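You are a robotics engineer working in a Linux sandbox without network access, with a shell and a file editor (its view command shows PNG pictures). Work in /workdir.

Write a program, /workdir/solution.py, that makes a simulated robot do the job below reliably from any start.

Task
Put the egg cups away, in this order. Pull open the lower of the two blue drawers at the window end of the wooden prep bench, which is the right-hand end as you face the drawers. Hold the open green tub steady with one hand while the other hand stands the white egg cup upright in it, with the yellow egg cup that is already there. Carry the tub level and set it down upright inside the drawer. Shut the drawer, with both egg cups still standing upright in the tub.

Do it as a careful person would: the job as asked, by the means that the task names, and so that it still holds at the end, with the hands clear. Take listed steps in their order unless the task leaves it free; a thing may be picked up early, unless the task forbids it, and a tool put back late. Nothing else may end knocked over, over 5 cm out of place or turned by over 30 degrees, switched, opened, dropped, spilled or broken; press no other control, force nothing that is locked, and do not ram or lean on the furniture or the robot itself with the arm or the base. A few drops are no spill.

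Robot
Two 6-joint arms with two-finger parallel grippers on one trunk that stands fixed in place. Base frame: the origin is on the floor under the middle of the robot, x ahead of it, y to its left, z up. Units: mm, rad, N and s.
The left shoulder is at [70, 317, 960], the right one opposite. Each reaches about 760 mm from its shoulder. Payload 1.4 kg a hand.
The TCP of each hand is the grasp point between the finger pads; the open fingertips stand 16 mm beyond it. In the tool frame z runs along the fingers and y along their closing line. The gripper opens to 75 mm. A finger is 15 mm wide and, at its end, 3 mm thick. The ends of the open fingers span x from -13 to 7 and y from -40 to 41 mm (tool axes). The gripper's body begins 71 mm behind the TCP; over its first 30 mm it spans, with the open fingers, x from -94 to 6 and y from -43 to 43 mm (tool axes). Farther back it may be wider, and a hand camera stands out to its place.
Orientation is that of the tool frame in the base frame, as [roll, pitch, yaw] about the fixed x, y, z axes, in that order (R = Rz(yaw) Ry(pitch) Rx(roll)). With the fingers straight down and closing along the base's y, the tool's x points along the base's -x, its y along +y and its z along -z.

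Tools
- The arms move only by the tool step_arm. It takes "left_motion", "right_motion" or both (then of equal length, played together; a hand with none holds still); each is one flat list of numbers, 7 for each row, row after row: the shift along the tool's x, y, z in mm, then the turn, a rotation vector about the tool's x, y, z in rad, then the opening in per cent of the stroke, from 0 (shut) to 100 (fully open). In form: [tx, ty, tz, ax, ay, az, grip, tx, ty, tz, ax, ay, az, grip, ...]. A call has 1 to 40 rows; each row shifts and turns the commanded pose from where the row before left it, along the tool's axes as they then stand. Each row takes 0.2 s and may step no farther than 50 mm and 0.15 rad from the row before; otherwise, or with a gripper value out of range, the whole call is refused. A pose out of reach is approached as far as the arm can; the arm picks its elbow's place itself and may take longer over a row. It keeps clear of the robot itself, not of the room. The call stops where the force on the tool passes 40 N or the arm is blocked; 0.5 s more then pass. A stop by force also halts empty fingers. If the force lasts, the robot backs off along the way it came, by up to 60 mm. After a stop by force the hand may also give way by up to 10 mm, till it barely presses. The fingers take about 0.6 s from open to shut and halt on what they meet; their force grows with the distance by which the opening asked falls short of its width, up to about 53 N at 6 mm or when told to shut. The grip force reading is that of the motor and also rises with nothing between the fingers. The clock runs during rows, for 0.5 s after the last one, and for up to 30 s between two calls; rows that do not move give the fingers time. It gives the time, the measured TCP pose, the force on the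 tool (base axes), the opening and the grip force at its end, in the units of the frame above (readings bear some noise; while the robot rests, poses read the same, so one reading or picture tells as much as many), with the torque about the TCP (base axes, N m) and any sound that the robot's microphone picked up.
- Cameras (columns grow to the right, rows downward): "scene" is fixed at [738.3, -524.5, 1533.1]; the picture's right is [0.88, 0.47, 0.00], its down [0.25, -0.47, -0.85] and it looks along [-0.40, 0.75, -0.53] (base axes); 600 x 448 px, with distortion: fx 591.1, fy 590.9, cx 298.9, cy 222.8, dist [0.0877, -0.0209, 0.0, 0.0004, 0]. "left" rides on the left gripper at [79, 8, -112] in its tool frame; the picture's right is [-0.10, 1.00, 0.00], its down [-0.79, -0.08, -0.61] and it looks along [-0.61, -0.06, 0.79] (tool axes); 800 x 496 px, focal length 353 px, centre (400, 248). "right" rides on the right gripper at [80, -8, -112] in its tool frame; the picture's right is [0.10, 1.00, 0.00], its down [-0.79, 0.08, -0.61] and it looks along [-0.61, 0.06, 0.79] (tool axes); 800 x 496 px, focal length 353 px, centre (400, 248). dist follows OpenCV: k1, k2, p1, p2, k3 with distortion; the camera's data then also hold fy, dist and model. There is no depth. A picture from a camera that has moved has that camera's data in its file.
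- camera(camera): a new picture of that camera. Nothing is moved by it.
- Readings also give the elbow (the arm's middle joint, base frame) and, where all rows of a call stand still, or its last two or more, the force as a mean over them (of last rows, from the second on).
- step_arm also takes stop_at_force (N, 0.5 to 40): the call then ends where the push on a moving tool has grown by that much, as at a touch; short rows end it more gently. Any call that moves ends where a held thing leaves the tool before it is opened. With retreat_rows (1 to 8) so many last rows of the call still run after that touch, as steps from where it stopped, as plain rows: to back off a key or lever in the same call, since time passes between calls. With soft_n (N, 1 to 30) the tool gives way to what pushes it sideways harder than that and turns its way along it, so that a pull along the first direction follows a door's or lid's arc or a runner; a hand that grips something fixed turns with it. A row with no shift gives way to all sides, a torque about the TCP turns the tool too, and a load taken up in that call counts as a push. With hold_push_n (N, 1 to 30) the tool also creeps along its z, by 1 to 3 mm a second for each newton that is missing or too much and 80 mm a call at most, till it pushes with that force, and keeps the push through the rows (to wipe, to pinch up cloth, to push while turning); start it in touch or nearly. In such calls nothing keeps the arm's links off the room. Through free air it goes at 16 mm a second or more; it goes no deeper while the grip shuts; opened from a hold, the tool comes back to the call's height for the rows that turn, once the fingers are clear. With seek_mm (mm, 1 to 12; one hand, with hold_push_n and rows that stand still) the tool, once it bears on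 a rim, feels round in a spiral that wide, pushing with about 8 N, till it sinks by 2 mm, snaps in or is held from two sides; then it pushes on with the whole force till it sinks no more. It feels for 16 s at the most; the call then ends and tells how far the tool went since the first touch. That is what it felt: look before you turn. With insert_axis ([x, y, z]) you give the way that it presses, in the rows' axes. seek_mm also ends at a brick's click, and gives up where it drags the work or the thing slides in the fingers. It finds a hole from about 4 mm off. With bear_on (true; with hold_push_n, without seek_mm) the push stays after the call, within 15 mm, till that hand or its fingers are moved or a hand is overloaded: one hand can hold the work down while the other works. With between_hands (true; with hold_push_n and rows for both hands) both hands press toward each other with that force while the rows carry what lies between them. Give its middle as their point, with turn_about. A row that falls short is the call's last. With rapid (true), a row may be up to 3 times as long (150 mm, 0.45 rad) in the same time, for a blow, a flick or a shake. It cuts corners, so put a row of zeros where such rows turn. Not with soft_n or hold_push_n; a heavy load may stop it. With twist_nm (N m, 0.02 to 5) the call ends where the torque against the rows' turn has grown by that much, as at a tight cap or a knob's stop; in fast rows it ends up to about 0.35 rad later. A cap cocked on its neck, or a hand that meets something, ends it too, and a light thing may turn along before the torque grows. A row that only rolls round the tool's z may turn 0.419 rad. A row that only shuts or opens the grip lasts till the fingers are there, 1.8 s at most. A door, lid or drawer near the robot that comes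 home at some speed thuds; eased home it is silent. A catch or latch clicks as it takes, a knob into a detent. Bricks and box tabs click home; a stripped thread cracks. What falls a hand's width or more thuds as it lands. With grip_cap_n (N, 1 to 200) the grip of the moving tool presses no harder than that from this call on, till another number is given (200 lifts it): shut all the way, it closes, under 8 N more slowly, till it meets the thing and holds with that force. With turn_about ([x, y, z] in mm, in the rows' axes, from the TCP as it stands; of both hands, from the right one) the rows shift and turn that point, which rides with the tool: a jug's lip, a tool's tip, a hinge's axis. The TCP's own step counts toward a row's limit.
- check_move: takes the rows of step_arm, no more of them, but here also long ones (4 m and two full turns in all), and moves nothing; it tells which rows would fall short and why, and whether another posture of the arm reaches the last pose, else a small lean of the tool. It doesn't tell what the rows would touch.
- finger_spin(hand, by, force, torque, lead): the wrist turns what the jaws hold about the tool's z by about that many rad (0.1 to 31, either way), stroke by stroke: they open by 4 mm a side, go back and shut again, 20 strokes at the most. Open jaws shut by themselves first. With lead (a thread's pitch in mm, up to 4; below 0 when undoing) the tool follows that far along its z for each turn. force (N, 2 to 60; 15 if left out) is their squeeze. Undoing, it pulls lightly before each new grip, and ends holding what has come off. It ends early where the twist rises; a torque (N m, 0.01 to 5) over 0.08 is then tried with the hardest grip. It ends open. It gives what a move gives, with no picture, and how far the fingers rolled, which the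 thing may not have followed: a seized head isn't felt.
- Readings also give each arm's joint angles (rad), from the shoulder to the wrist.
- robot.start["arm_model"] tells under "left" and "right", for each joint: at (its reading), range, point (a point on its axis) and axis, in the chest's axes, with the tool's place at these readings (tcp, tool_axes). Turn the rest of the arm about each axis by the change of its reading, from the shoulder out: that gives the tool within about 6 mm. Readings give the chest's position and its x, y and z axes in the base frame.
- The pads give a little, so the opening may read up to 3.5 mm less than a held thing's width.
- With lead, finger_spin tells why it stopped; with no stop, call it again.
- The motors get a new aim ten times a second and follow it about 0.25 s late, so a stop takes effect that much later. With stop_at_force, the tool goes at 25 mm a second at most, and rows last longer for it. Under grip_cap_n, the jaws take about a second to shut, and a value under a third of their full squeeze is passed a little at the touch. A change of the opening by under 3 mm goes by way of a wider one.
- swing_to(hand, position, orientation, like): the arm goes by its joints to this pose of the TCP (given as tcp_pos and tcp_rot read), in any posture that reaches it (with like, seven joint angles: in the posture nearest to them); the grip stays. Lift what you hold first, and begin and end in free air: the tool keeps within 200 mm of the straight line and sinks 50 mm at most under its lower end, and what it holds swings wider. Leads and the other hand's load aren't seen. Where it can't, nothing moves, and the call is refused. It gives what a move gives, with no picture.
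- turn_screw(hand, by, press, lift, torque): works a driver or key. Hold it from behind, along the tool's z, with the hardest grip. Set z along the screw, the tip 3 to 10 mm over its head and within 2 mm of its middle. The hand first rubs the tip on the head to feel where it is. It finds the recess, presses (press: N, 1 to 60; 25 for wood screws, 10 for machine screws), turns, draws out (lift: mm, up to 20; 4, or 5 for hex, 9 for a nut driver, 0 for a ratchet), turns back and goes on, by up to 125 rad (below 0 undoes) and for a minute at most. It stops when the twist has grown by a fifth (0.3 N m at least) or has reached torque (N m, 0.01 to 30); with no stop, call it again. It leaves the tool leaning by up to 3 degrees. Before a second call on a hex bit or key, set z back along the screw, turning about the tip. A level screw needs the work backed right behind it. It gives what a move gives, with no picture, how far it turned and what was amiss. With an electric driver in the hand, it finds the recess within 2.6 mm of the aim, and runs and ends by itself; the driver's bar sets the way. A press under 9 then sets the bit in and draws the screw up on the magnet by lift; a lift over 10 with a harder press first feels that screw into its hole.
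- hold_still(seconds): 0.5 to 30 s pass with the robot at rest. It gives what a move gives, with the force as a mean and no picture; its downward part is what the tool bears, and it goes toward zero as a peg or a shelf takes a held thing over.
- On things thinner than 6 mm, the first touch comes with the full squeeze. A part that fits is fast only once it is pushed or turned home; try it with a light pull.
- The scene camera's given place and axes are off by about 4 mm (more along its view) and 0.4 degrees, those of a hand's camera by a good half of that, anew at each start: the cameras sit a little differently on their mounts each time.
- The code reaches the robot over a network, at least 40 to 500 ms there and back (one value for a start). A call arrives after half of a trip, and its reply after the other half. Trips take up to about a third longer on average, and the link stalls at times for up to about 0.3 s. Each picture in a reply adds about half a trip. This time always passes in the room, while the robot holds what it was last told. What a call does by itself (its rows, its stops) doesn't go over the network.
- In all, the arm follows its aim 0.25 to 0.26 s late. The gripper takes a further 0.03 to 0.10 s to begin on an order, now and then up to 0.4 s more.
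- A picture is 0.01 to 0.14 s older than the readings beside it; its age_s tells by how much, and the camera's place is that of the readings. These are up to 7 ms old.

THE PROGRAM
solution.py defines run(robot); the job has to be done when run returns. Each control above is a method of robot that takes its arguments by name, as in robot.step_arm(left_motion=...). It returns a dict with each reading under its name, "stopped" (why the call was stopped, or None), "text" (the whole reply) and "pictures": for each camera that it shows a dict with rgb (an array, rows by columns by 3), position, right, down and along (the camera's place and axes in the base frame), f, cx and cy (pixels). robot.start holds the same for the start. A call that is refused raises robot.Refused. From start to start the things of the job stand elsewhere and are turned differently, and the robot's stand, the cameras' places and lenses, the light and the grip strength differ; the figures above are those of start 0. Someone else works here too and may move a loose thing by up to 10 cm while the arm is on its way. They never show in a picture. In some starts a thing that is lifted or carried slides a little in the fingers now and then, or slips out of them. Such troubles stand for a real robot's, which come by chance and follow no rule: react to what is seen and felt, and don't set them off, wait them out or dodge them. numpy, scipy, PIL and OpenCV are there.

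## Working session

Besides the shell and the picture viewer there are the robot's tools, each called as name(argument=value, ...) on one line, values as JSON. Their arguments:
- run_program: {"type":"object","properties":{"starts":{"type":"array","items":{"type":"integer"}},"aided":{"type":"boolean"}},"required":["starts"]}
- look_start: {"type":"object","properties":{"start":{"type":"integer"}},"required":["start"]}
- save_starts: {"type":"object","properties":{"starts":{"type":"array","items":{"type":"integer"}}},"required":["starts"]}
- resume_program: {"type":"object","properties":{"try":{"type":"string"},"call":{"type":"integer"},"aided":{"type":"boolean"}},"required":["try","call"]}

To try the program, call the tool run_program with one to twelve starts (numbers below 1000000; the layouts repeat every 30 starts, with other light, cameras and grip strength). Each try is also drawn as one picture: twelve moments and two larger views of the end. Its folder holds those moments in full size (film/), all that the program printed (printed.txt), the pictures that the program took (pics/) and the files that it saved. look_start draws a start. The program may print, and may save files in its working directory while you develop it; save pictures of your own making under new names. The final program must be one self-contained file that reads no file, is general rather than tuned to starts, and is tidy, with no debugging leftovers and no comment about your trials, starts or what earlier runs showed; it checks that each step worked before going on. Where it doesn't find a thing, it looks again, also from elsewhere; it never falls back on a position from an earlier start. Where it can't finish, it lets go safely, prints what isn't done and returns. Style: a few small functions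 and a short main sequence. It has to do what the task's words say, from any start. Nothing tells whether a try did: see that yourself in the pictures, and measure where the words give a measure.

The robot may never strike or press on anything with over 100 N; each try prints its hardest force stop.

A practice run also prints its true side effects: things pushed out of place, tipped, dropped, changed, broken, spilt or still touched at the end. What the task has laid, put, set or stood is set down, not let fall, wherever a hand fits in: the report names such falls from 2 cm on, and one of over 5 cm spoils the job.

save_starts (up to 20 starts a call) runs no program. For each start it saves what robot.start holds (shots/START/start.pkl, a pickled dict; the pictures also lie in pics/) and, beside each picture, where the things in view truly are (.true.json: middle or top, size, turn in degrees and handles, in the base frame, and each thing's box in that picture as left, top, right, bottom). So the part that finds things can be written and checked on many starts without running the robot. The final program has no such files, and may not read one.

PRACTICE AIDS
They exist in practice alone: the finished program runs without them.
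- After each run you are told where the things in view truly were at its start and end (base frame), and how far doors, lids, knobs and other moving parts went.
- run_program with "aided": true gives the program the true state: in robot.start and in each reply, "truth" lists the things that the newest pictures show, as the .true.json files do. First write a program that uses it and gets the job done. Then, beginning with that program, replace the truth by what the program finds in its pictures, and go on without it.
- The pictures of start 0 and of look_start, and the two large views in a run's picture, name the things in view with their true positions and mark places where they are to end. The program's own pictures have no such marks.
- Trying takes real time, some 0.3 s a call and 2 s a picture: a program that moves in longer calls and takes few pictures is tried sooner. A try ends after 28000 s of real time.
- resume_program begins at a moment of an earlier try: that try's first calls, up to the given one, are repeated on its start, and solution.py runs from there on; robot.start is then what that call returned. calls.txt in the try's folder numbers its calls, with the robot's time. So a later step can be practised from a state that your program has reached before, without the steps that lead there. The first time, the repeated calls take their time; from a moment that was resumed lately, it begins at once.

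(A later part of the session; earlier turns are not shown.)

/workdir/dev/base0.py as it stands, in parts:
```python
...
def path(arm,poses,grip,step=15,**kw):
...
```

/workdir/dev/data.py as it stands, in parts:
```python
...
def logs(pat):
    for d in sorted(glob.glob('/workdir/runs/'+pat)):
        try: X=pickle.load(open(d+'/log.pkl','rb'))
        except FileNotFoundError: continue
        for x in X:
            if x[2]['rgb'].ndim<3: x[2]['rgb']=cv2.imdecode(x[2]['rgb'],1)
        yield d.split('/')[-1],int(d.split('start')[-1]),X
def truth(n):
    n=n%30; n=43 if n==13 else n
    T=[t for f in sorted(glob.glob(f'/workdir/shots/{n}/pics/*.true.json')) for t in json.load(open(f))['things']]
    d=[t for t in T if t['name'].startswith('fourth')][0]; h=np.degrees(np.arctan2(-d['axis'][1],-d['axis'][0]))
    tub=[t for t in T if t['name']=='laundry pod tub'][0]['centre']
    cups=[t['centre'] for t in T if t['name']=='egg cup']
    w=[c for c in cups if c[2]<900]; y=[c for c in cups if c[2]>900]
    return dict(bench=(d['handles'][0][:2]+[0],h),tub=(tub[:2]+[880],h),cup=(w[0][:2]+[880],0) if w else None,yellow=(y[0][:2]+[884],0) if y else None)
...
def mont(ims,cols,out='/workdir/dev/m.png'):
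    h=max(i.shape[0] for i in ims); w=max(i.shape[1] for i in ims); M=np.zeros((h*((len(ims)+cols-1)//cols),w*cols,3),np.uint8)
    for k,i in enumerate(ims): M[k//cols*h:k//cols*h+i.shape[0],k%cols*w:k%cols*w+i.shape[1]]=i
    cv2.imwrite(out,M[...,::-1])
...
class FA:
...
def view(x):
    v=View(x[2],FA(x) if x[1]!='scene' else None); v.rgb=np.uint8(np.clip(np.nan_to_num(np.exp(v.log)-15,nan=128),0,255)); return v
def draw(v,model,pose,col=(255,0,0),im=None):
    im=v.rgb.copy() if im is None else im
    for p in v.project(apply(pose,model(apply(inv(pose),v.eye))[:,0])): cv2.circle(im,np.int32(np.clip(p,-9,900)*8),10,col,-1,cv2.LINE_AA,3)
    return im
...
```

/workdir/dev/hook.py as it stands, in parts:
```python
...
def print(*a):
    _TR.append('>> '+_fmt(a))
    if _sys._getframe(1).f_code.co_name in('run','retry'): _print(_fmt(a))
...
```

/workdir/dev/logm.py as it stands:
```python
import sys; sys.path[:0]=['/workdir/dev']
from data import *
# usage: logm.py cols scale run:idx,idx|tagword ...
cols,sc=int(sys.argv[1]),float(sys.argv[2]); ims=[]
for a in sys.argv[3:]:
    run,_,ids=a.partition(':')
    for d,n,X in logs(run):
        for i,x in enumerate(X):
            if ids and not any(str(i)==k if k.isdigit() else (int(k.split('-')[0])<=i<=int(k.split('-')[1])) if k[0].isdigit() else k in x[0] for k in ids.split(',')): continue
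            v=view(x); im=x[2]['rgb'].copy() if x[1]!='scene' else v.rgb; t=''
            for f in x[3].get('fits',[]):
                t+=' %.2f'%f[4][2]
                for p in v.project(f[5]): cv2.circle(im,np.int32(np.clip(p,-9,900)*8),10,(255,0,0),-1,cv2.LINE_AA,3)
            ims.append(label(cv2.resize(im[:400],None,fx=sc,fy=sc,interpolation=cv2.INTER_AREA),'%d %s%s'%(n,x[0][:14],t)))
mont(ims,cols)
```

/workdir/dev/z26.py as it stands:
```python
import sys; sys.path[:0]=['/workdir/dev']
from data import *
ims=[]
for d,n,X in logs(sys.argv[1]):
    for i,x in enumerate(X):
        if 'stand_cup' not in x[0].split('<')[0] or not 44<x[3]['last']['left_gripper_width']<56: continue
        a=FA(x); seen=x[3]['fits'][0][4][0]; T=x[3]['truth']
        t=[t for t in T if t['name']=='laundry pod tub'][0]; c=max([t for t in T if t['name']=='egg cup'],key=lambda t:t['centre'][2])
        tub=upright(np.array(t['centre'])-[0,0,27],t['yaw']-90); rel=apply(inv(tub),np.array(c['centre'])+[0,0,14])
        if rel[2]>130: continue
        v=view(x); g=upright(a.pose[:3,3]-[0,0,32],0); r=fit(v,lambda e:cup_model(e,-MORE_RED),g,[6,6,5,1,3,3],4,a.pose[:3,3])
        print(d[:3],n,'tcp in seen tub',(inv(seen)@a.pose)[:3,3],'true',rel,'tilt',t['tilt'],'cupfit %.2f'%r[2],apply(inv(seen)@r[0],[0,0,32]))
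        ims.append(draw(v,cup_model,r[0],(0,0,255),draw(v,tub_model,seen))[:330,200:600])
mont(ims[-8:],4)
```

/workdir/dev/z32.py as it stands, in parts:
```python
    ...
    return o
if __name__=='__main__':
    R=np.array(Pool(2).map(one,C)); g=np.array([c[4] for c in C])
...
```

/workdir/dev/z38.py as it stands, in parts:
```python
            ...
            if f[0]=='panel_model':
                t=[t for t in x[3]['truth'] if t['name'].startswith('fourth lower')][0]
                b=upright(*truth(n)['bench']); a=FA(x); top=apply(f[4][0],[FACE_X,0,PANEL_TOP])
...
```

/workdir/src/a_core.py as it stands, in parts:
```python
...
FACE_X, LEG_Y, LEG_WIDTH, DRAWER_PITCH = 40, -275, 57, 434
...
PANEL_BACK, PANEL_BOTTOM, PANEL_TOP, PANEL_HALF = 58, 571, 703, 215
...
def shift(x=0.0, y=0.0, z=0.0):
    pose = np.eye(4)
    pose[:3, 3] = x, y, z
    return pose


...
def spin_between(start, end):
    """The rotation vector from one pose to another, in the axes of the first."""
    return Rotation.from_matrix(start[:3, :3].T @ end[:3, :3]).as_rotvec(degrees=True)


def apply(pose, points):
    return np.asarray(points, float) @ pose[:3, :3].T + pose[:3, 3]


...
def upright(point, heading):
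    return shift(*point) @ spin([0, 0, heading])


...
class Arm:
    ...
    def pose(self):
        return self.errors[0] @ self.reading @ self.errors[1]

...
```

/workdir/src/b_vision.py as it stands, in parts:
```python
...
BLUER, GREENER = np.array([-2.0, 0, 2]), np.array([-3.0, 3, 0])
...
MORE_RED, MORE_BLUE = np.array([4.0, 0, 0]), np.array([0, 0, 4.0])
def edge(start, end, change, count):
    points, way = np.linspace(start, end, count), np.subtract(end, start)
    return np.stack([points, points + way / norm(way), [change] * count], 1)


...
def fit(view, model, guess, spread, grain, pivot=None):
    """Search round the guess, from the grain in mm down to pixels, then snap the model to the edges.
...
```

```bash
cd /workdir && python dev/sum.py '018*' | sed 's/^018_start//' | cut -c1-420; for r in 61 67 78; do n=$(grep -n "missed the drawer" runs/018_start$r/trace.txt | head -1| cut -d: -f1); echo == $r; sed -n "$((n-11)),$((n+8))p" runs/018_start$r/trace.txt | sed -e 's/egg\[.*//' -e 's/  */ /g' -e 's/<retry//' | cut -c1-120; done
```

```text
60 b76 b99 b84 b88 P333 t94 t93 t88 p50 t87 S-3 t88 S-0 t87 t92 p36 t68 S-2 t88 c85 s36 c42 s34 c27 s18 <<Trying again: the white egg cup is not where it was>> t63 S-0 t90 c82 s60 c73 s28 c59 s55 p50 t84 D+4 t89 cy86 cy96 [ 13 -25 4] [-2 28 4] t42 S0 D+36 t99 cy++ cy99 [ 11 -25 4] [-3 28 3] p++ F-3 P270 p++ F+1 P-4 b84 b96 H0.28 | tilt 7 7 | #111 click
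61 b87 b94 b93 b76 P234 p++ F+2 P298 t99 t91 t95 p50 t96 S-0 t92 S-0 t88 c16 s22 c49 s19 c89 s16 c78 s62 c80 s39 p50 t79 D-0 t89 cy90 cy94 [ 16 -24 4] [-3 43 4] t95 S-1 D-2 t98 cy++ cy99 [ 14 -24 4] [-4 42 4] p++ F+1 P198 p92 F+22 <<Trying again: the hand missed the drawer>> p82 F-53 P-4 b95 b93 H0.55 | tilt 1 1 | #98 STOP go<take_hold<slide; #108 click
67 b96 b95 b86 b82 P329 t97 t91 t90 p44 t65 S-1 t61 S-1 t87 c64 s23 c64 s51 c65 s33 p50 t82 D+1 t87 cy93 cy94 [ 15 -24 4] [-2 42 4] t65 S-0 D-3 t98 cy97 cy99 [ 14 -24 4] [-3 40 4] p++ F+0 P274 p59 F+19 <<Trying again: the hand missed the drawer>> p34 <<Trying again: the drawer's front was not found>> p38 F-24 <<Trying again: the hand missed the drawer>> p32 <<Trying again: the drawer's front was not found>> p30 <<Sto
68 b96 b86 b87 b79 P327 t99 t99 t++ p40 t65 S-1 t63 S-1 t88 c76 s69 c74 s65 c85 s49 p49 t81 D+1 t89 cy97 cy94 [ 15 -24 4] [-2 41 4] t64 S-1 D-3 t94 cy97 cy96 [ 14 -25 4] [-3 40 4] p98 F+2 P272 p++ F-4 P-0 b88 b89 H0.19 | tilt 2 2 | #88 click
71 b92 b99 b88 b88 P369 t97 t++ t96 p50 t80 S-3 t93 S-2 t89 t94 p36 t57 S1 t90 c89 s53 c76 s80 c85 s50 p50 t82 D+3 t91 cy90 cy88 [ 15 -24 4] [-7 49 4] t65 S2 D+5 t++ cy++ cy++ [ 14 -25 4] [-7 51 4] p99 F-1 P314 p++ F-8 P-7 b91 b96 H0.25 | tilt 1 1 | #97 short:retry:(1 is at the shoulder); #105 click
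73 b90 b95 b87 b87 P265 p93 F-8 P359 t++ t++ t++ p50 t89 S-1 t86 S-0 t83 t93 p38 t64 S1 t90 c94 s67 c74 s73 c70 s67 p50 t82 D+2 t90 cy94 cy97 [ 15 -24 4] [ 1 29 4] t65 S1 D+13 t99 cy99 cy99 [ 13 -25 4] [ 0 29 3] p97 F-1 P208 p++ F+4 P-1 b86 b91 H0.10 | tilt 4 4 | #43 short:pinch_tub:uld meet the other arm; #98 short:go:uld meet the other arm; #115 click
78 b90 b94 b85 b75 P337 t++ t99 t++ p42 t63 S-1 t61 S-2 t87 c75 s69 c75 s57 c81 s45 p44 t78 D+1 t85 cy96 cy94 [ 16 -26 4] [ 1 35 4] t62 S-1 D+5 t98 cy97 cy99 [ 15 -25 4] [ 0 34 4] p++ F+0 P279 p61 F+22 <<Trying again: the hand missed the drawer>> p80 F-40 P-1 b91 b92 H1.12 | tilt 2 4 | #95 click
79 b90 b84 b94 b79 P281 p97 F+2 P352 t++ t99 t++ p50 t95 S-0 t86 S4 t91 c++ s69 c87 s56 c77 s26 p16 c92 s70 c83 s64 c84 s58 p50 t82 D-0 t93 cy97 cy94 [ 15 -25 4] [ 0 45 4] t89 S10 D-0 t96 cy99 cy99 [ 14 -27 4] [-0 43 4] p97 F+0 P228 p95 F-2 P-0 b93 b94 H0.22 | tilt 2 3 | #119 click
80 b92 b93 b89 b80 P285 p85 F+1 P348 t++ t99 t++ p50 t90 S-2 t83 S-3 t83 c88 s80 c85 s58 c71 s34 p41 t84 D+1 t88 cy97 cy97 [ 15 -24 4] [-2 40 4] t90 S-3 D-7 t93 cy96 cy97 [ 14 -26 4] [-2 37 4] p93 F+2 P233 p84 F-4 P1 b92 b94 H0.25 | tilt 2 2 | #98 click
81 b89 b91 b89 b79 P287 p++ F+2 P351 t++ t++ t88 p50 t89 S4 t82 S11 t89 c81 s40 c75 s31 c91 s37 p16 c76 s61 c75 s48 c68 s23 p38 t84 D+2 t89 cy96 cy94 [ 8 -14 4] [-5 41 4] t90 S-0 D-4 t97 cy99 cy97 [ 7 -15 4] [-6 40 4] p++ F+0 P235 p96 F-8 P-6 b90 b89 H0.13 | tilt 1 8 | #116 click
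== 61
 #93 202.6 r take_hold<slide [ 309 -141 745] lag [0.9 1.4 3.1] w 37.9 
 #94 [pic 19 right] 
 fit panel_model q 0.92 seen [ 274.4 -135.3 15.4] head -1.6 lean 1.4 d [-9. 13. 15.4]
>> front 198.76 221.23
 #95 205.7 r go<take_hold<slide [ 264 -143 683] lag [ 1.3 -1.1 1.3] w 37.9 
 #96 208.0 r go<take_hold<slide [ 268 -142 656] lag [ 1.7 -1.7 17.5] w 37.4 
 #97 209.8 r go<take_hold<slide [ 284 -141 653] lag [17.7 -2.1 30.5] w 38.1 
 #98 211.4 r go<take_hold<slide [ 286 -148 654] lag [35.7 -8.7 44.6] w 37.9 stopped in row 5 (right hand): the force on 
 #99 212.8 r grip<slide [ 287 -143 653] lag [ 1.4 4.7 -1.7] w 37.0 stops so far: 1, the hardest at 42 N
 #100 215.0 r slide<shut [ 298 -149 746] lag [-2.4 -1.7 -8.2] w 37.0 stops so far: 1, the hardest at 42 N
 #101 217.8 r slide<shut [ 341 -146 921] lag [ 1.7 -4.5 -10. ] w 37.0 stops so far: 1, the hardest at 42 N
>> Trying again: the hand missed the drawer
 #102 220.8 r take_hold<slide [ 285 -134 749] lag [ 3.6 2.8 -0.9] w 37.9 stops so far: 1, the hardest at 42 N
 #103 [pic 20 right] 
 fit panel_model q 0.82 seen [ 304.9 -166.8 -5. ] head -1.9 lean 1.4 d [ 44. -19.5 -5. ]
>> front 221.23 167.99
 #104 223.9 r go<take_hold<slide [ 300 -140 679] lag [ 1.3 5. -3. ] w 37.9 stops so far: 1, the hardest at 42 N
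 #105 226.2 r go<take_hold<slide [ 319 -145 640] lag [-1.1 2.8 -3.3] w 37.9 stops so far: 1, the hardest at 42 N
 #106 227.8 r grip<take_hold<slide [ 318 -145 640] lag [-1.4 3.6 -3.8] w 11.4 stops so far: 1, the hardest at 42 N
 #107 233.5 r press<slide [ 488 -145 637] lag [-2. 8.6 -7.1] w 11.7 stops so far: 1, the hardest at 42 N
== 67
 #86 [pic 18 right] 
 fit panel_model q 0.59 seen [ 283.8 -108.3 -1. ] head -0.9 lean 0.4 d [-21.7 -4.6 -1. ]
>> front 274.44 293.60
 #87 205.5 r go<take_hold<slide [286 -87 686] lag [4. 0.1 4.2] w 37.6 
 #88 207.9 r go<take_hold<slide [290 -87 655] lag [-1. -1.5 15.2] w 37.7 
 #89 209.9 r go<take_hold<slide [301 -87 653] lag [ 4.2 -2.7 24.9] w 37.8 
 #90 211.1 r go<take_hold<slide [304 -87 652] lag [13.1 -3.6 33.7] w 37.9 
 #91 213.2 r go<take_hold<slide [310 -86 651] lag [27.6 -4.2 41.2] w 38.2 
 #92 214.8 r grip<slide [310 -86 651] lag [27.7 -4.1 41.2] w 38.2 
 #93 217.2 r slide<shut [298 -83 708] lag [ 0.4 -1.1 -1.6] w 37.7 
 #94 220.4 r slide<shut [359 -88 918] lag [-0.6 -3. -4.4] w 37.7 
>> Trying again: the hand missed the drawer
 #95 223.4 r take_hold<slide [315 -82 753] lag [4. 1. 5.] w 37.7 
 #96 [pic 19 right] 
 fit panel_model q 0.34 seen [ 312.3 -109.1 -0. ] head -1.1 lean 0.4 d [26. -5.8 -0. ]
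 #97 226.1 r grip<slide [315 -82 753] lag [3.9 0.9 4.9] w 37.7 
 #98 228.5 r slide<shut [323 -85 844] lag [-2.9 -2.1 -4.1] w 37.7 
 #99 231.5 r slide<shut [ 367 -82 1029] lag [-0.5 -2.4 2. ] w 37.7 
>> Trying again: the drawer's front was not found
 #100 235.1 r take_hold<slide [314 -82 746] lag [3. 0.9 4.6] w 37.7 
== 78
 #81 [pic 18 right] 
 fit panel_model q 0.61 seen [ 291.8 -107.4 1. ] head -0.2 lean 0.3 d [-21.5 -4.9 1. ]
>> front 279.75 301.57
 #82 191.0 r go<take_hold<slide [277 -87 688] lag [2.5 0.8 2.3] w 37.8 
 #83 193.4 r go<take_hold<slide [280 -86 656] lag [-1.8 -0.1 13.8] w 37.7 
 #84 195.3 r go<take_hold<slide [290 -85 654] lag [ 3.7 -0.9 23.6] w 37.5 
 #85 196.4 r go<take_hold<slide [293 -85 653] lag [12.9 -1.5 32.2] w 37.6 
 #86 198.3 r go<take_hold<slide [295 -84 652] lag [24.2 -1.4 39.8] w 38.1 
 #87 199.9 r grip<slide [295 -84 652] lag [24.2 -1.4 39.8] w 38.1 
 #88 202.2 r slide<shut [286 -83 709] lag [-0.7 -0.1 -3.4] w 37.5 
 #89 205.4 r slide<shut [344 -83 918] lag [-2.6 1.2 -6.8] w 37.5 
>> Trying again: the hand missed the drawer
 #90 208.4 r take_hold<slide [304 -83 753] lag [2. 3.2 2.1] w 37.5 
 #91 [pic 19 right] 
 fit panel_model q 0.80 seen [ 307.4 -125.6 -10.4] head -0.5 lean 2.5 d [ 16. -23.6 -10.4]
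>> front 301.57 261.39
 #92 211.9 r go<take_hold<slide [306 -84 684] lag [2. 4.7 1.3] w 37.5 
 #93 214.2 r go<take_hold<slide [323 -86 645] lag [0.8 3.7 2.3] w 37.5 
 #94 215.9 r grip<take_hold<slide [323 -87 645] lag [0.3 3.4 1.9] w 11.7 
 #95 223.8 r press<slide [585 -91 647] lag [-0.5 1.9 4.9] w 11.7 heard: click
```

```bash
cd /workdir && python dev/logm.py 3 0.66 '018_start61:19,20' '018_start67:18,19,20' '018_start78:18' '018_start68:measure' '018_start80:19'
```

```text
(no output)
```

View /workdir/dev/m.png

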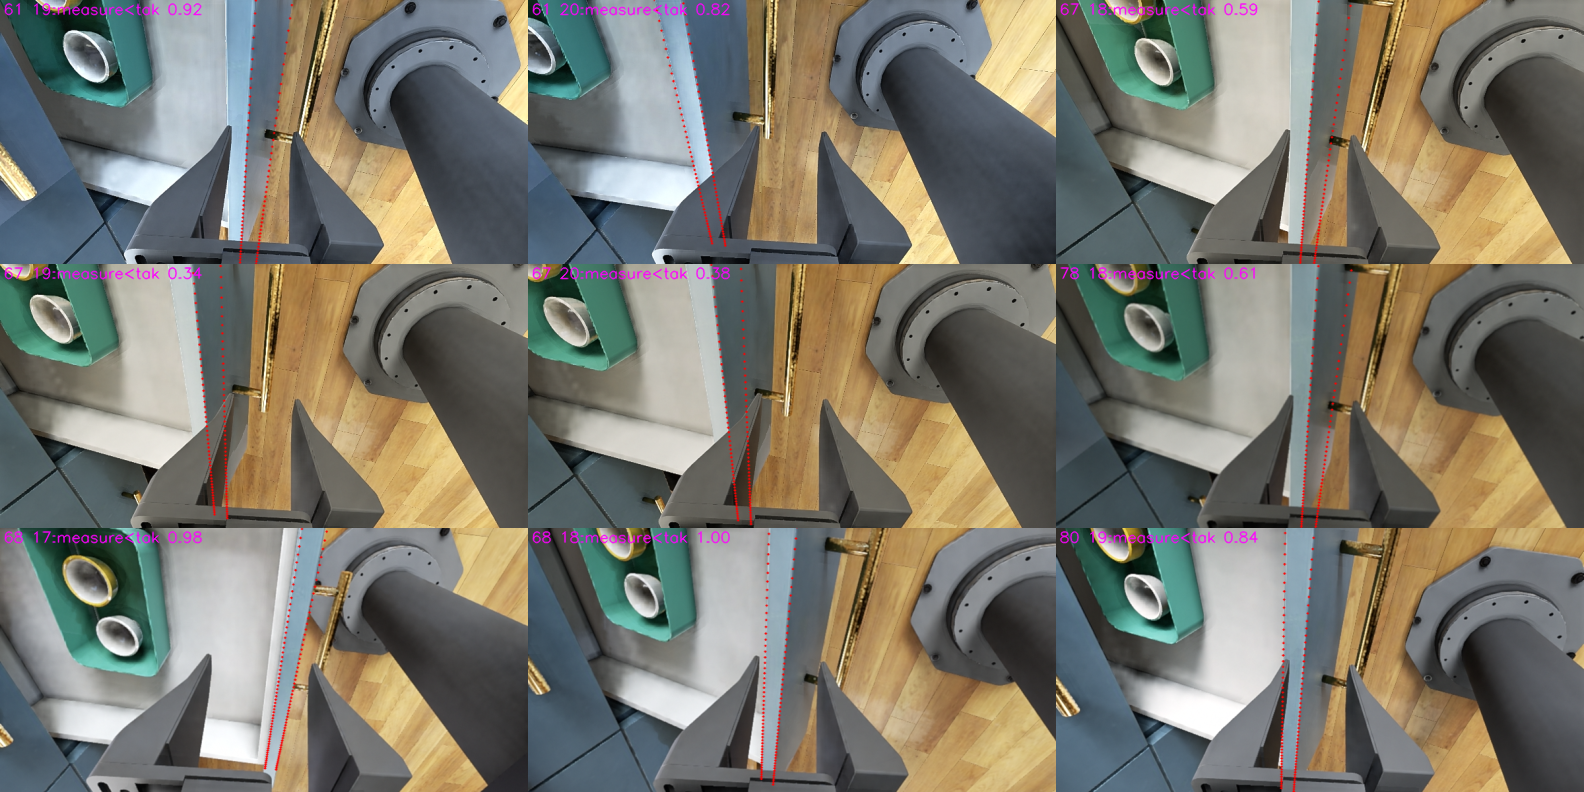

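```bash
cd /workdir && cat > dev/z40.py <<'E'
import sys; sys.path[:0]=['/workdir/dev']
from data import *
from multiprocessing import Pool
C=[]
for pat in ('015*','016*','017*','018*'):
  for d,n,X in logs(pat):
    for i,x in enumerate(X):
        for f in x[3].get('fits',[]):
            if f[0]=='panel_model':
                t=[t for t in x[3]['truth'] if t['name'].startswith('fourth lower')][0]
                b=upright(*truth(n)['bench']); true=-apply(inv(b),t['handles'][0])[0]
                v=view(x); del v.rgb
                g=f[1]@shift(-true-apply(inv(b)@f[1],[0,0,0])[0]-8)
                C.append((d,i,v,g,b@shift(-true)))
def mk(a,b,c,na=80,nc=80):
    def m(eye):
        E=[edge([FACE_X, -PANEL_HALF, PANEL_TOP], [FACE_X, PANEL_HALF, PANEL_TOP], b, 80),edge([PANEL_BACK, -PANEL_HALF, PANEL_TOP], [PANEL_BACK, PANEL_HALF, PANEL_TOP], a, na)]
        if c is not None and eye[0]<FACE_X: E.append(edge([FACE_X, -PANEL_HALF, PANEL_BOTTOM], [FACE_X, PANEL_HALF, PANEL_BOTTOM], c, nc))
        return np.vstack(E)
    return m
M={'old':mk(MORE_RED,MORE_BLUE,None),'c':mk(MORE_RED,MORE_BLUE,BLUER),'hue':mk(-3*BLUER,MORE_BLUE,BLUER),'hue2':mk(np.array([6,0,-4.]),MORE_BLUE,BLUER),'hue5':mk(-2*BLUER,MORE_BLUE,BLUER,40,60)}
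def one(c):
    d,i,v,g,T=c; o=[]
    for m in M.values():
        for off in (-20,20):
            r=fit(v,m,g@shift(off),[25,20,5,1,1.5,1.5],12)
            o.append((apply(inv(T)@r[0],[FACE_X,0,PANEL_TOP])[0]-FACE_X,r[2]))
    return o
if __name__=='__main__':
    R=np.array(Pool(2).map(one,C)).reshape(len(C),len(M),2,2); ref=np.median(R[:,1:,:,0].reshape(len(C),-1),1)
    np.set_printoptions(precision=2)
    print(len(C),np.sort(ref).round())
    for k,n in enumerate(M):
        e=R[:,k,:,0]-ref[:,None]; bad=abs(e)>6
        print(n,'bad',bad.sum(),[(C[j][0][:3]+C[j][0][9:],C[j][1],round(e[j,s]),round(R[j,k,s,1],2)) for j,s in zip(*np.nonzero(bad))][:6],'q',np.sort(R[:,k,:,1][~bad])[:6],'rms %.1f'%np.std(e[~bad]))
E
export OMP_NUM_THREADS=1 OPENBLAS_NUM_THREADS=1; time python dev/z40.py
```

```text
Traceback (most recent call last):
  File "/workdir/dev/z40.py", line 30, in <module>
    R=np.array(Pool(2).map(one,C)).reshape(len(C),len(M),2,2); ref=np.median(R[:,1:,:,0].reshape(len(C),-1),1)
               ~~~~~~~~~~~^^^^^^^
_pickle.PicklingError: Can't pickle <class 'View'>: attribute lookup View on builtins failed

real	0m17.058s
user	0m15.410s
sys	0m2.656s
```

```bash
cd /workdir && n=$(grep -n "pinch_tub" runs/018_start60/trace.txt | head -1| cut -d: -f1); sed -n "$n,\$p" runs/018_start60/trace.txt | grep -v "fit cup_\|spot\|sight_cup\|find_cup" | sed -e 's/egg\[[^]]*\] t[0-9]* y[-0-9.]* //' -e 's/egg\[.*//' -e 's/  */ /g' -e 's/<retry//' -e 's/lag \[[^]]*\]//' | cut -c1-110 | sed -n '12,82p'
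```

```text
 #27 57.8 l grip<take_up<pinch_tub [486 496 916]  w 2.3 
>> pitch 50 width 2.30
 #28 59.5 l go<carry<fetch_tub [479 493 923]  w 2.3 
 #29 61.3 l go<carry<fetch_tub [486 496 942]  w 2.3 
 #30 [pic 7 left] lau[534, 425, 933] t0 y129.0 
 fit tub_model q 0.87 seen [530.2 418.4 907.4] head 37.3 lean 0.6 d [ 2.4 -4.9 3.8]
>> slid -3.82
 #31 68.4 l go<carry<fetch_tub [452 139 954]  w 2.3 
 #32 69.3 l go<carry<fetch_tub [451 129 942]  w 2.3 
 #33 [pic 8 left] lau[455, 53, 927] t3 y96.0 
 fit tub_model q 0.88 seen [449.5 37.1 903.5] head 4.5 lean 1.1 d [ 0.6 -3.5 0.1]
>> slid -0.06
 #34 73.7 r go<pinch_tub<fetch_tub [ 381 -17 1051]  w 29.8 
 #35 [pic 9 right] lau[455, 53, 927] t3 y96.0 
 fit tub_model q 0.87 seen [451. 75.8 900.6] head 6.4 lean 5.6 d [ 2.1 35.2 -2.8]
 #36 76.5 r go<pinch_tub<fetch_tub [440 -29 993]  w 29.8 
 #37 [pic 10 right] lau[455, 53, 927] t3 y96.0 
 fit tub_model q 0.92 seen [452.2 39.6 916.4] head 4.5 lean 0.9 d [ 3.3 -0.9 12.9]
 #38 79.8 r go<pinch_tub<fetch_tub [458 -31 951]  w 29.8 
 #39 80.8 r go<pinch_tub<fetch_tub [463 -28 952]  w 29.8 
 #40 82.3 r grip<take_up<pinch_tub [463 -27 952]  w 2.3 
>> pitch 36 width 2.30
 #41 83.9 l grip<fetch_tub [452 126 945]  w 30.4 
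 #42 87.1 l fetch_tub [ 412 123 1050]  w 30.4 
 #43 90.0 l go<fetch_tub [ 298 327 1054]  w 30.4 
 #44 95.0 r go<carry<fetch_tub [512 -51 864]  w 2.2 
 #45 [pic 11 right] lau[457, 4, 845] t5 y132.0 
 fit tub_model q 0.68 seen [452.3 -4.1 817.4] head 38.5 lean 1.0 d [ 0.3 -1.5 2.9]
>> slid -2.86
 #46 99.3 l go<stand_cup [388 58 950]  w 74.7 
 #47 [pic 12 left] lau[457, 4, 844] t5 y132.0 
 fit tub_model q 0.88 seen [446.9 -13.6 817. ] head 39.9 lean 5.4 d [ -5.1 -10.9 2.4]
 #49 [pic 13 left] lau[457, 4, 843] t5 y132.0 
 #51 [pic 14 left] lau[457, 4, 843] t5 y132.0 
 #53 [pic 15 left] lau[457, 3, 843] t5 y132.0 
>> Trying again: the white egg cup is not where it was
 #54 116.0 l go<free [ 302 307 1040]  w 74.7 
 #55 [pic 16 right] lau[457, 3, 843] t5 y132.0 
 fit tub_model q 0.63 seen [447. -3.9 815.2] head 39.0 lean 1.0 d [-5. -1.2 0.6]
>> slid -0.65
 #56 120.3 l go<stand_cup [388 37 950]  w 74.7 
 #57 [pic 17 left] lau[457, 3, 842] t5 y132.0 
 fit tub_model q 0.90 seen [454.3 -4.7 824.3] head 40.2 lean 1.4 d [ 2.3 -2.1 9.8]
 #59 [pic 18 left] lau[457, 3, 842] t5 y132.0 
 #61 [pic 19 left] lau[456, 3, 842] t5 y132.0 
 #64 [pic 20 left] lau[456, 3, 842] t5 y132.0 
>> spare 97.46 50.00
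 #65 135.5 l go<fetch_cup<stand_cup [444 634 937]  w 74.7 
 #66 136.5 l go<fetch_cup<stand_cup [446 636 927]  w 74.7 
 #67 139.1 l grip<take_up<fetch_cup [446 636 927]  w 52.7 
 #68 147.7 l go<carry<stand_cup [429 20 942]  w 52.7 
 #69 148.6 l go<carry<stand_cup [429 20 935]  w 52.7 
 #70 [pic 21 left] lau[456, 3, 841] t5 y132.0 
 fit tub_model q 0.84 seen [450.1 0.6 811.7] head 39.9 lean 0.8 d [-1.9 3.2 -2.9]
 #71 151.8 l go<carry<set_down [430 17 875]  w 52.7 
 #72 153.6 l touch_down<set_down<stand_cup [429 17 869]  w 52.7 
 #73 155.3 l touch_down<set_down<stand_cup [430 16 867]  w 52.7 
 #74 157.1 l touch_down<set_down<stand_cup [430 15 865]  w 52.7 
 #75 158.9 l set_down<stand_cup [431 14 865]  w 52.7 
>> down [ 7.4 -1.7 3.5]
 #76 160.4 l grip<set_down<stand_cup [431 14 864]  w 61.7 
 #77 163.0 l set_down<stand_cup [424 20 909]  w 61.7 
 #78 165.0 l go<check_cups<stand_cup [393 26 978]  w 61.7 
 #79 [pic 22 left] lau[458, 0, 837] t4 y132.0 
 fit tub_model q 0.89 seen [455. -11.6 813.9] head 39.6 lean 2.5 d [ 3. -8.9 -0.6]
>> cups [ 13.6 -25.1 4.7] 0.86 [-2.4 28.5 4.2] 0.96
 #80 169.8 l go<stand_cup [ 296 305 1055]  w 61.7 
 #81 176.0 r go<carry<stow_tub [513 212 689]  w 2.1 
 #82 [pic 23 right] lau[456, 254, 645] t7 y138.0 
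 fit tub_model q 0.42 seen [448.6 255.1 628.3] head 44.8 lean 0.3 d [ 0.8 -0.2 -10.5]
>> slid 0
```

```bash
cd /workdir && sed -i 's/^def one(c):/def one(j):\n    c=C[j]/; s/map(one,C)/map(one,range(len(C)))/' dev/z40.py && export OMP_NUM_THREADS=1 OPENBLAS_NUM_THREADS=1; time python dev/z40.py; python dev/logm.py 3 0.66 '018_start60:9,11,23' '018_start73:9,11' '018_start71:21' '018_start61:9,16' '018_start68:15'
```

```text
102 [-20. -19. -19. -19. -19. -19. -19. -19. -19. -19. -19. -19. -18. -18. -18. -18. -17. -17. -17. -17. -16. -16. -15. -15. -15. -15. -14. -14. -14. -14. -14. -14. -13. -13. -13. -13. -13. -13. -13.
 -12. -12. -11. -11. -10. -10. -10. -10. -10. -10. -10. -10. -10. -10.  -9.  -8.  -8.  -7.  -7.  -7.  -6.  -5.  -5.  -5.  -5.  -5.  -4.  -4.  -4.  -4.  -4.  -3.  -3.  -3.  -3.  -3.  -3.  -3.  -3.
  -3.  -2.  -2.  -2.  -2.  -2.  -2.  -2.  -2.  -1.  -1.  -1.   0.   2.   2.   3.   3.   3.   3.   3.   3.   4.   6.   6.]
old bad 25 [('01547', 4, 37, np.float64(0.14)), ('01547', 5, 40, np.float64(0.17)), ('01547', 6, 38, np.float64(0.35)), ('01547', 7, 38, np.float64(0.16)), ('01547', 8, 39, np.float64(0.17)), ('01553', 4, 41, np.float64(0.1))] q [0.45 0.45 0.48 0.5  0.55 0.55] rms 0.4
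c bad 8 [('01547', 4, 24, np.float64(0.67)), ('01547', 5, 40, np.float64(0.09)), ('01547', 6, 44, np.float64(0.14)), ('01547', 7, 37, np.float64(0.09)), ('01547', 8, 40, np.float64(0.11)), ('01553', 4, 41, np.float64(0.06))] q [0.57 0.67 0.67 0.67 0.67 0.67] rms 0.4
hue bad 0 [] q [0.55 0.55 0.67 0.67 0.67 0.67] rms 0.5
hue2 bad 0 [] q [0.67 0.67 0.67 0.67 0.67 0.68] rms 0.3
hue5 bad 4 [('01636', 19, -8, np.float64(0.4)), ('01636', 19, -8, np.float64(0.41)), ('01647', 19, -10, np.float64(0.9)), ('01647', 19, -10, np.float64(0.85))] q [0.63 0.63 0.63 0.63 0.65 0.65] rms 1.6
real	5m20.384s
user	9m21.004s
sys	0m35.337s
```

View /workdir/dev/m.png

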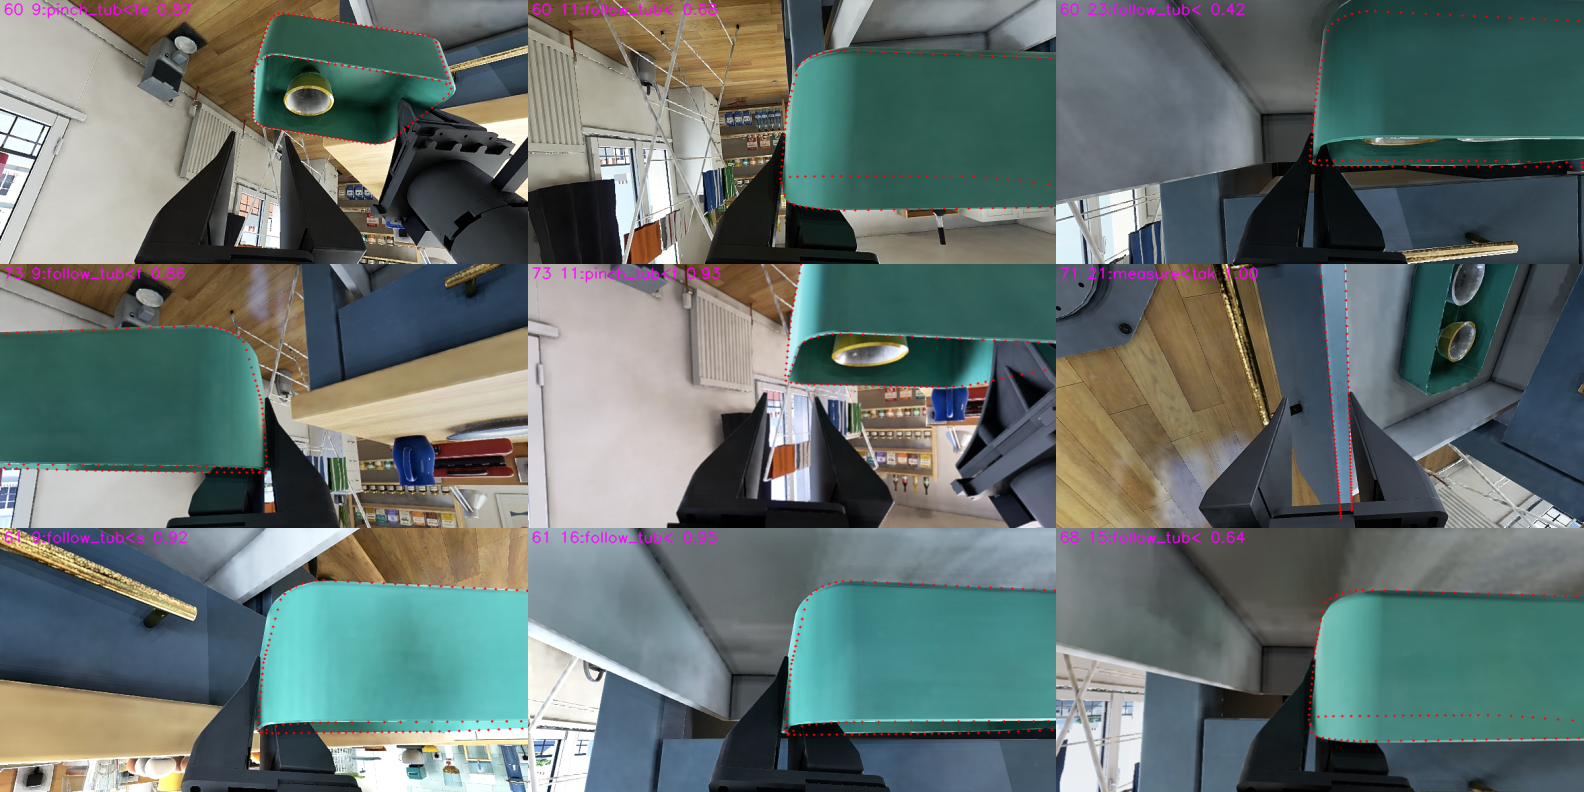

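```bash
cd /workdir && python dev/z26.py '01[678]*' | cut -c1-90; cat > dev/z41.py <<'E'
import sys; sys.path[:0]=['/workdir/dev']
from data import *
ims=[]
for pat in ('018_start60','018_start79','018_start81','016_start36','016_start53','018_start71','018_start68'):
  for d,n,X in logs(pat):
    for i,x in enumerate(X):
        if 'follow_tub' not in x[0] or 'stow' not in x[0]: continue
        f=x[3]['fits'][0]; v=view(x); a=FA(x)
        r=fit(v,tub_model,f[1]@shift(z=-8),[9,6,16,1.5,2,3],14,a.pose[:3,3])
        rel=inv(f[1])@r[0]
        print(d,i,'old %.2f'%f[4][2],(inv(f[1])@f[4][0])[:3,3],'new %.2f'%r[2],rel[:3,3],spin_between(f[1],r[0]))
        ims.append(cv2.resize(draw(v,tub_model,r[0])[:400,300:],None,fx=.7,fy=.7))
mont(ims,4)
E
python dev/z41.py
```

```text
016 36 tcp in seen tub [  1.4  42.4 104.9] true [ -2.4  43.1 100. ] tilt 1 cupfit 0.92 [-0
016 47 tcp in seen tub [ -4.5  42.3 104.9] true [ -3.8  45.1 102. ] tilt 1 cupfit 0.82 [ -
016 53 tcp in seen tub [  6.   43.7 105.2] true [  4.8  42.2 102. ] tilt 2 cupfit 0.71 [  
016 57 tcp in seen tub [  1.1  43.2 106.8] true [  4.1  42.8 104. ] tilt 0 cupfit 0.80 [  
016 65 tcp in seen tub [ -2.4  44.4 108. ] true [ -4.5  29.4 103. ] tilt 4 cupfit 0.82 [ -
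017 49 tcp in seen tub [ -2.3  47.5 104.1] true [ -1.1  44.7 105. ] tilt 1 cupfit 0.80 [ -
017 51 tcp in seen tub [ -2.   47.5 109.6] true [  0.4  44.  109. ] tilt 0 cupfit 0.90 [ -
017 52 tcp in seen tub [  0.1  46.9 114. ] true [  0.6  42.  116. ] tilt 1 cupfit 0.65 [ -
018 60 tcp in seen tub [ -3.   45.4 108. ] true [ -1.7  32.5 105. ] tilt 5 cupfit 0.76 [ -
018 61 tcp in seen tub [ -1.1  44.1 106.7] true [ -1.6  43.8 104. ] tilt 1 cupfit 0.81 [ -
018 67 tcp in seen tub [ -2.6  42.6 105.4] true [ -3.6  40.9 101. ] tilt 1 cupfit 0.76 [ -
018 68 tcp in seen tub [  2.6  49.1 101.9] true [  0.3  43.  101. ] tilt 1 cupfit 0.69 [ 2
018 71 tcp in seen tub [  1.2  50.1 109.7] true [  0.3  51.2 108. ] tilt 0 cupfit 0.89 [  
018 73 tcp in seen tub [  0.1  47.4 110.3] true [  3.2  36.5 106. ] tilt 4 cupfit 0.74 [  
018 78 tcp in seen tub [  0.1  49.2 106.1] true [  2.9  40.4 110. ] tilt 2 cupfit 0.61 [  
018 79 tcp in seen tub [ -2.6  47.1 105.4] true [  0.2  46.9 104. ] tilt 1 cupfit 0.66 [-0
018 80 tcp in seen tub [ 2.1 50.2 96.7] true [ 1.7 44.4 96. ] tilt 0 cupfit 0.78 [ 0.8 54.
018 81 tcp in seen tub [ -2.5  50.5 103.7] true [ -5.4  47.1 101. ] tilt 0 cupfit 0.74 [ -
018_start60 23 old 0.42 [  0.6  -0.6 -10.5] new 0.95 [ -9.9   0.9 -18.8] [-2.2  4.9  1.8]
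018_start79 22 old 0.89 [  1.7   0.1 -10.5] new 0.89 [  1.8   0.1 -10.5] [-0.  -0.4 -0.2]
018_start81 22 old 0.90 [-0.7  1.5  0.2] new 0.89 [-0.5  0.4  0.5] [-0.5 -0.8 -0.5]
016_start36 16 old 0.61 [  6.    0.6 -18.7] new 0.91 [  3.4   3.  -12.1] [-0.1 -4.6  0.4]
016_start53 16 old 0.88 [ 2.   4.5 -5.8] new 0.91 [ 2.3 -0.1 -4.7] [-0.4 -3.2 -0.8]
018_start71 18 old 0.65 [ 1.1  2.8 -2.1] new 0.65 [ 0.8  2.7 -3.3] [ 0.1  1.5 -0.5]
018_start68 15 old 0.64 [-0.3 -4.3  1.1] new 0.97 [-1.9 -3.3 11.2] [  0.3 -10.   -0.2]
```

View /workdir/dev/m.png

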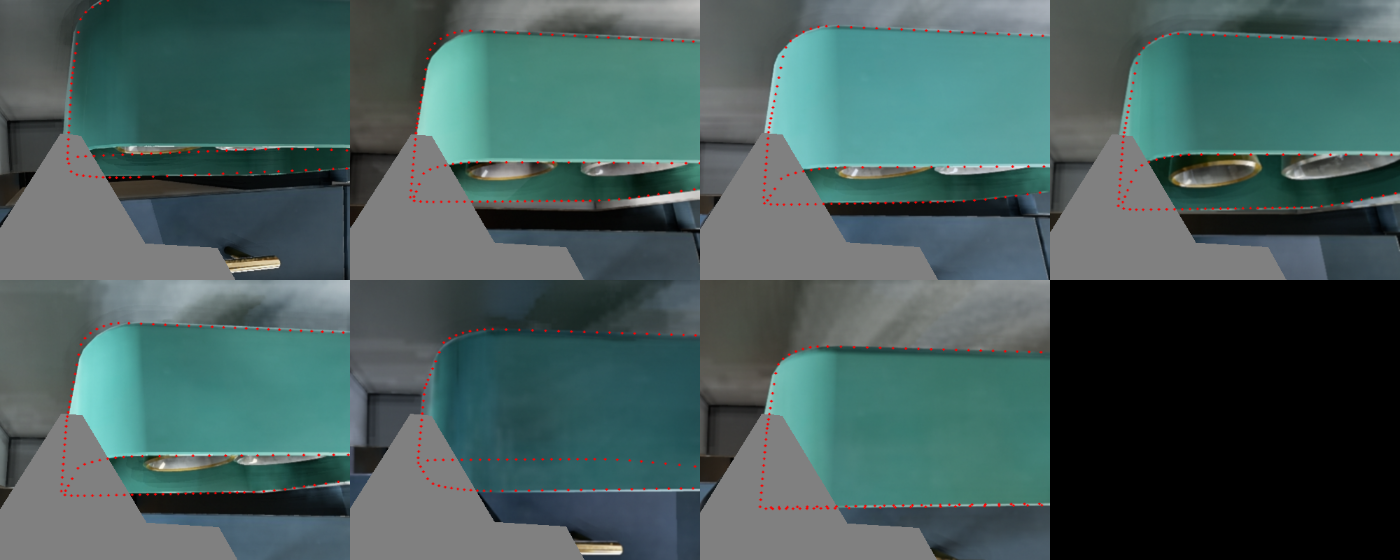

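```bash
cd /workdir && for d in runs/01[678]*; do echo -n "${d:14} "; grep ">> down" $d/trace.txt | sed 's/>> down//' | tr '\n' ' '; echo; done | grep '\[.*\[' | sed 's/  */ /g'
```

```text
36 [6.5 0.4 0.7] [12.7 3.1 0.2] 
47 [ 5.1 -2.3 -0.9] [13.5 8.2 -1.3] 
53 [ 5.3 -0.1 1.7] [11.5 0.8 11.3] 
57 [ 5.3 -0.8 -0.3] [ 9.3 1.1 -2. ] 
65 [ 9.4 -0.1 2.1] [11.4 -0.5 13.8] 
49 [ 4.8 -0.4 -2.2] [9.2 0.4 0.3] 
51 [10.5 1.2 1.1] [11.4 2.2 -1.6] 
52 [ 0. -0.8 -5.5] [11. 5.1 1.1] 
60 [ 7.4 -1.7 3.5] [19.3 2.5 35.7] 
61 [ 6. -1. -0.5] [ 7.8 1.3 -2.2] 
67 [6. 0.1 0.7] [ 9.2 1.5 -2.8] 
68 [4. 0. 0.7] [ 7.6 2. -3.4] 
71 [-1.4 -0.9 3.2] [5. 0.4 5.1] 
73 [10.4 -1.2 2.5] [ 8.8 1.2 12.6] 
78 [ 6.2 -0.6 0.7] [13.3 3.2 4.6] 
79 [ 6.8 -0.4 -0.4] [14. 0.8 -0.2] 
80 [ 6.2 -1. 0.7] [ 6.8 1.6 -7.3] 
81 [ 6.7 -0.2 2.3] [ 2.5 -0.3 -4.5] 
```

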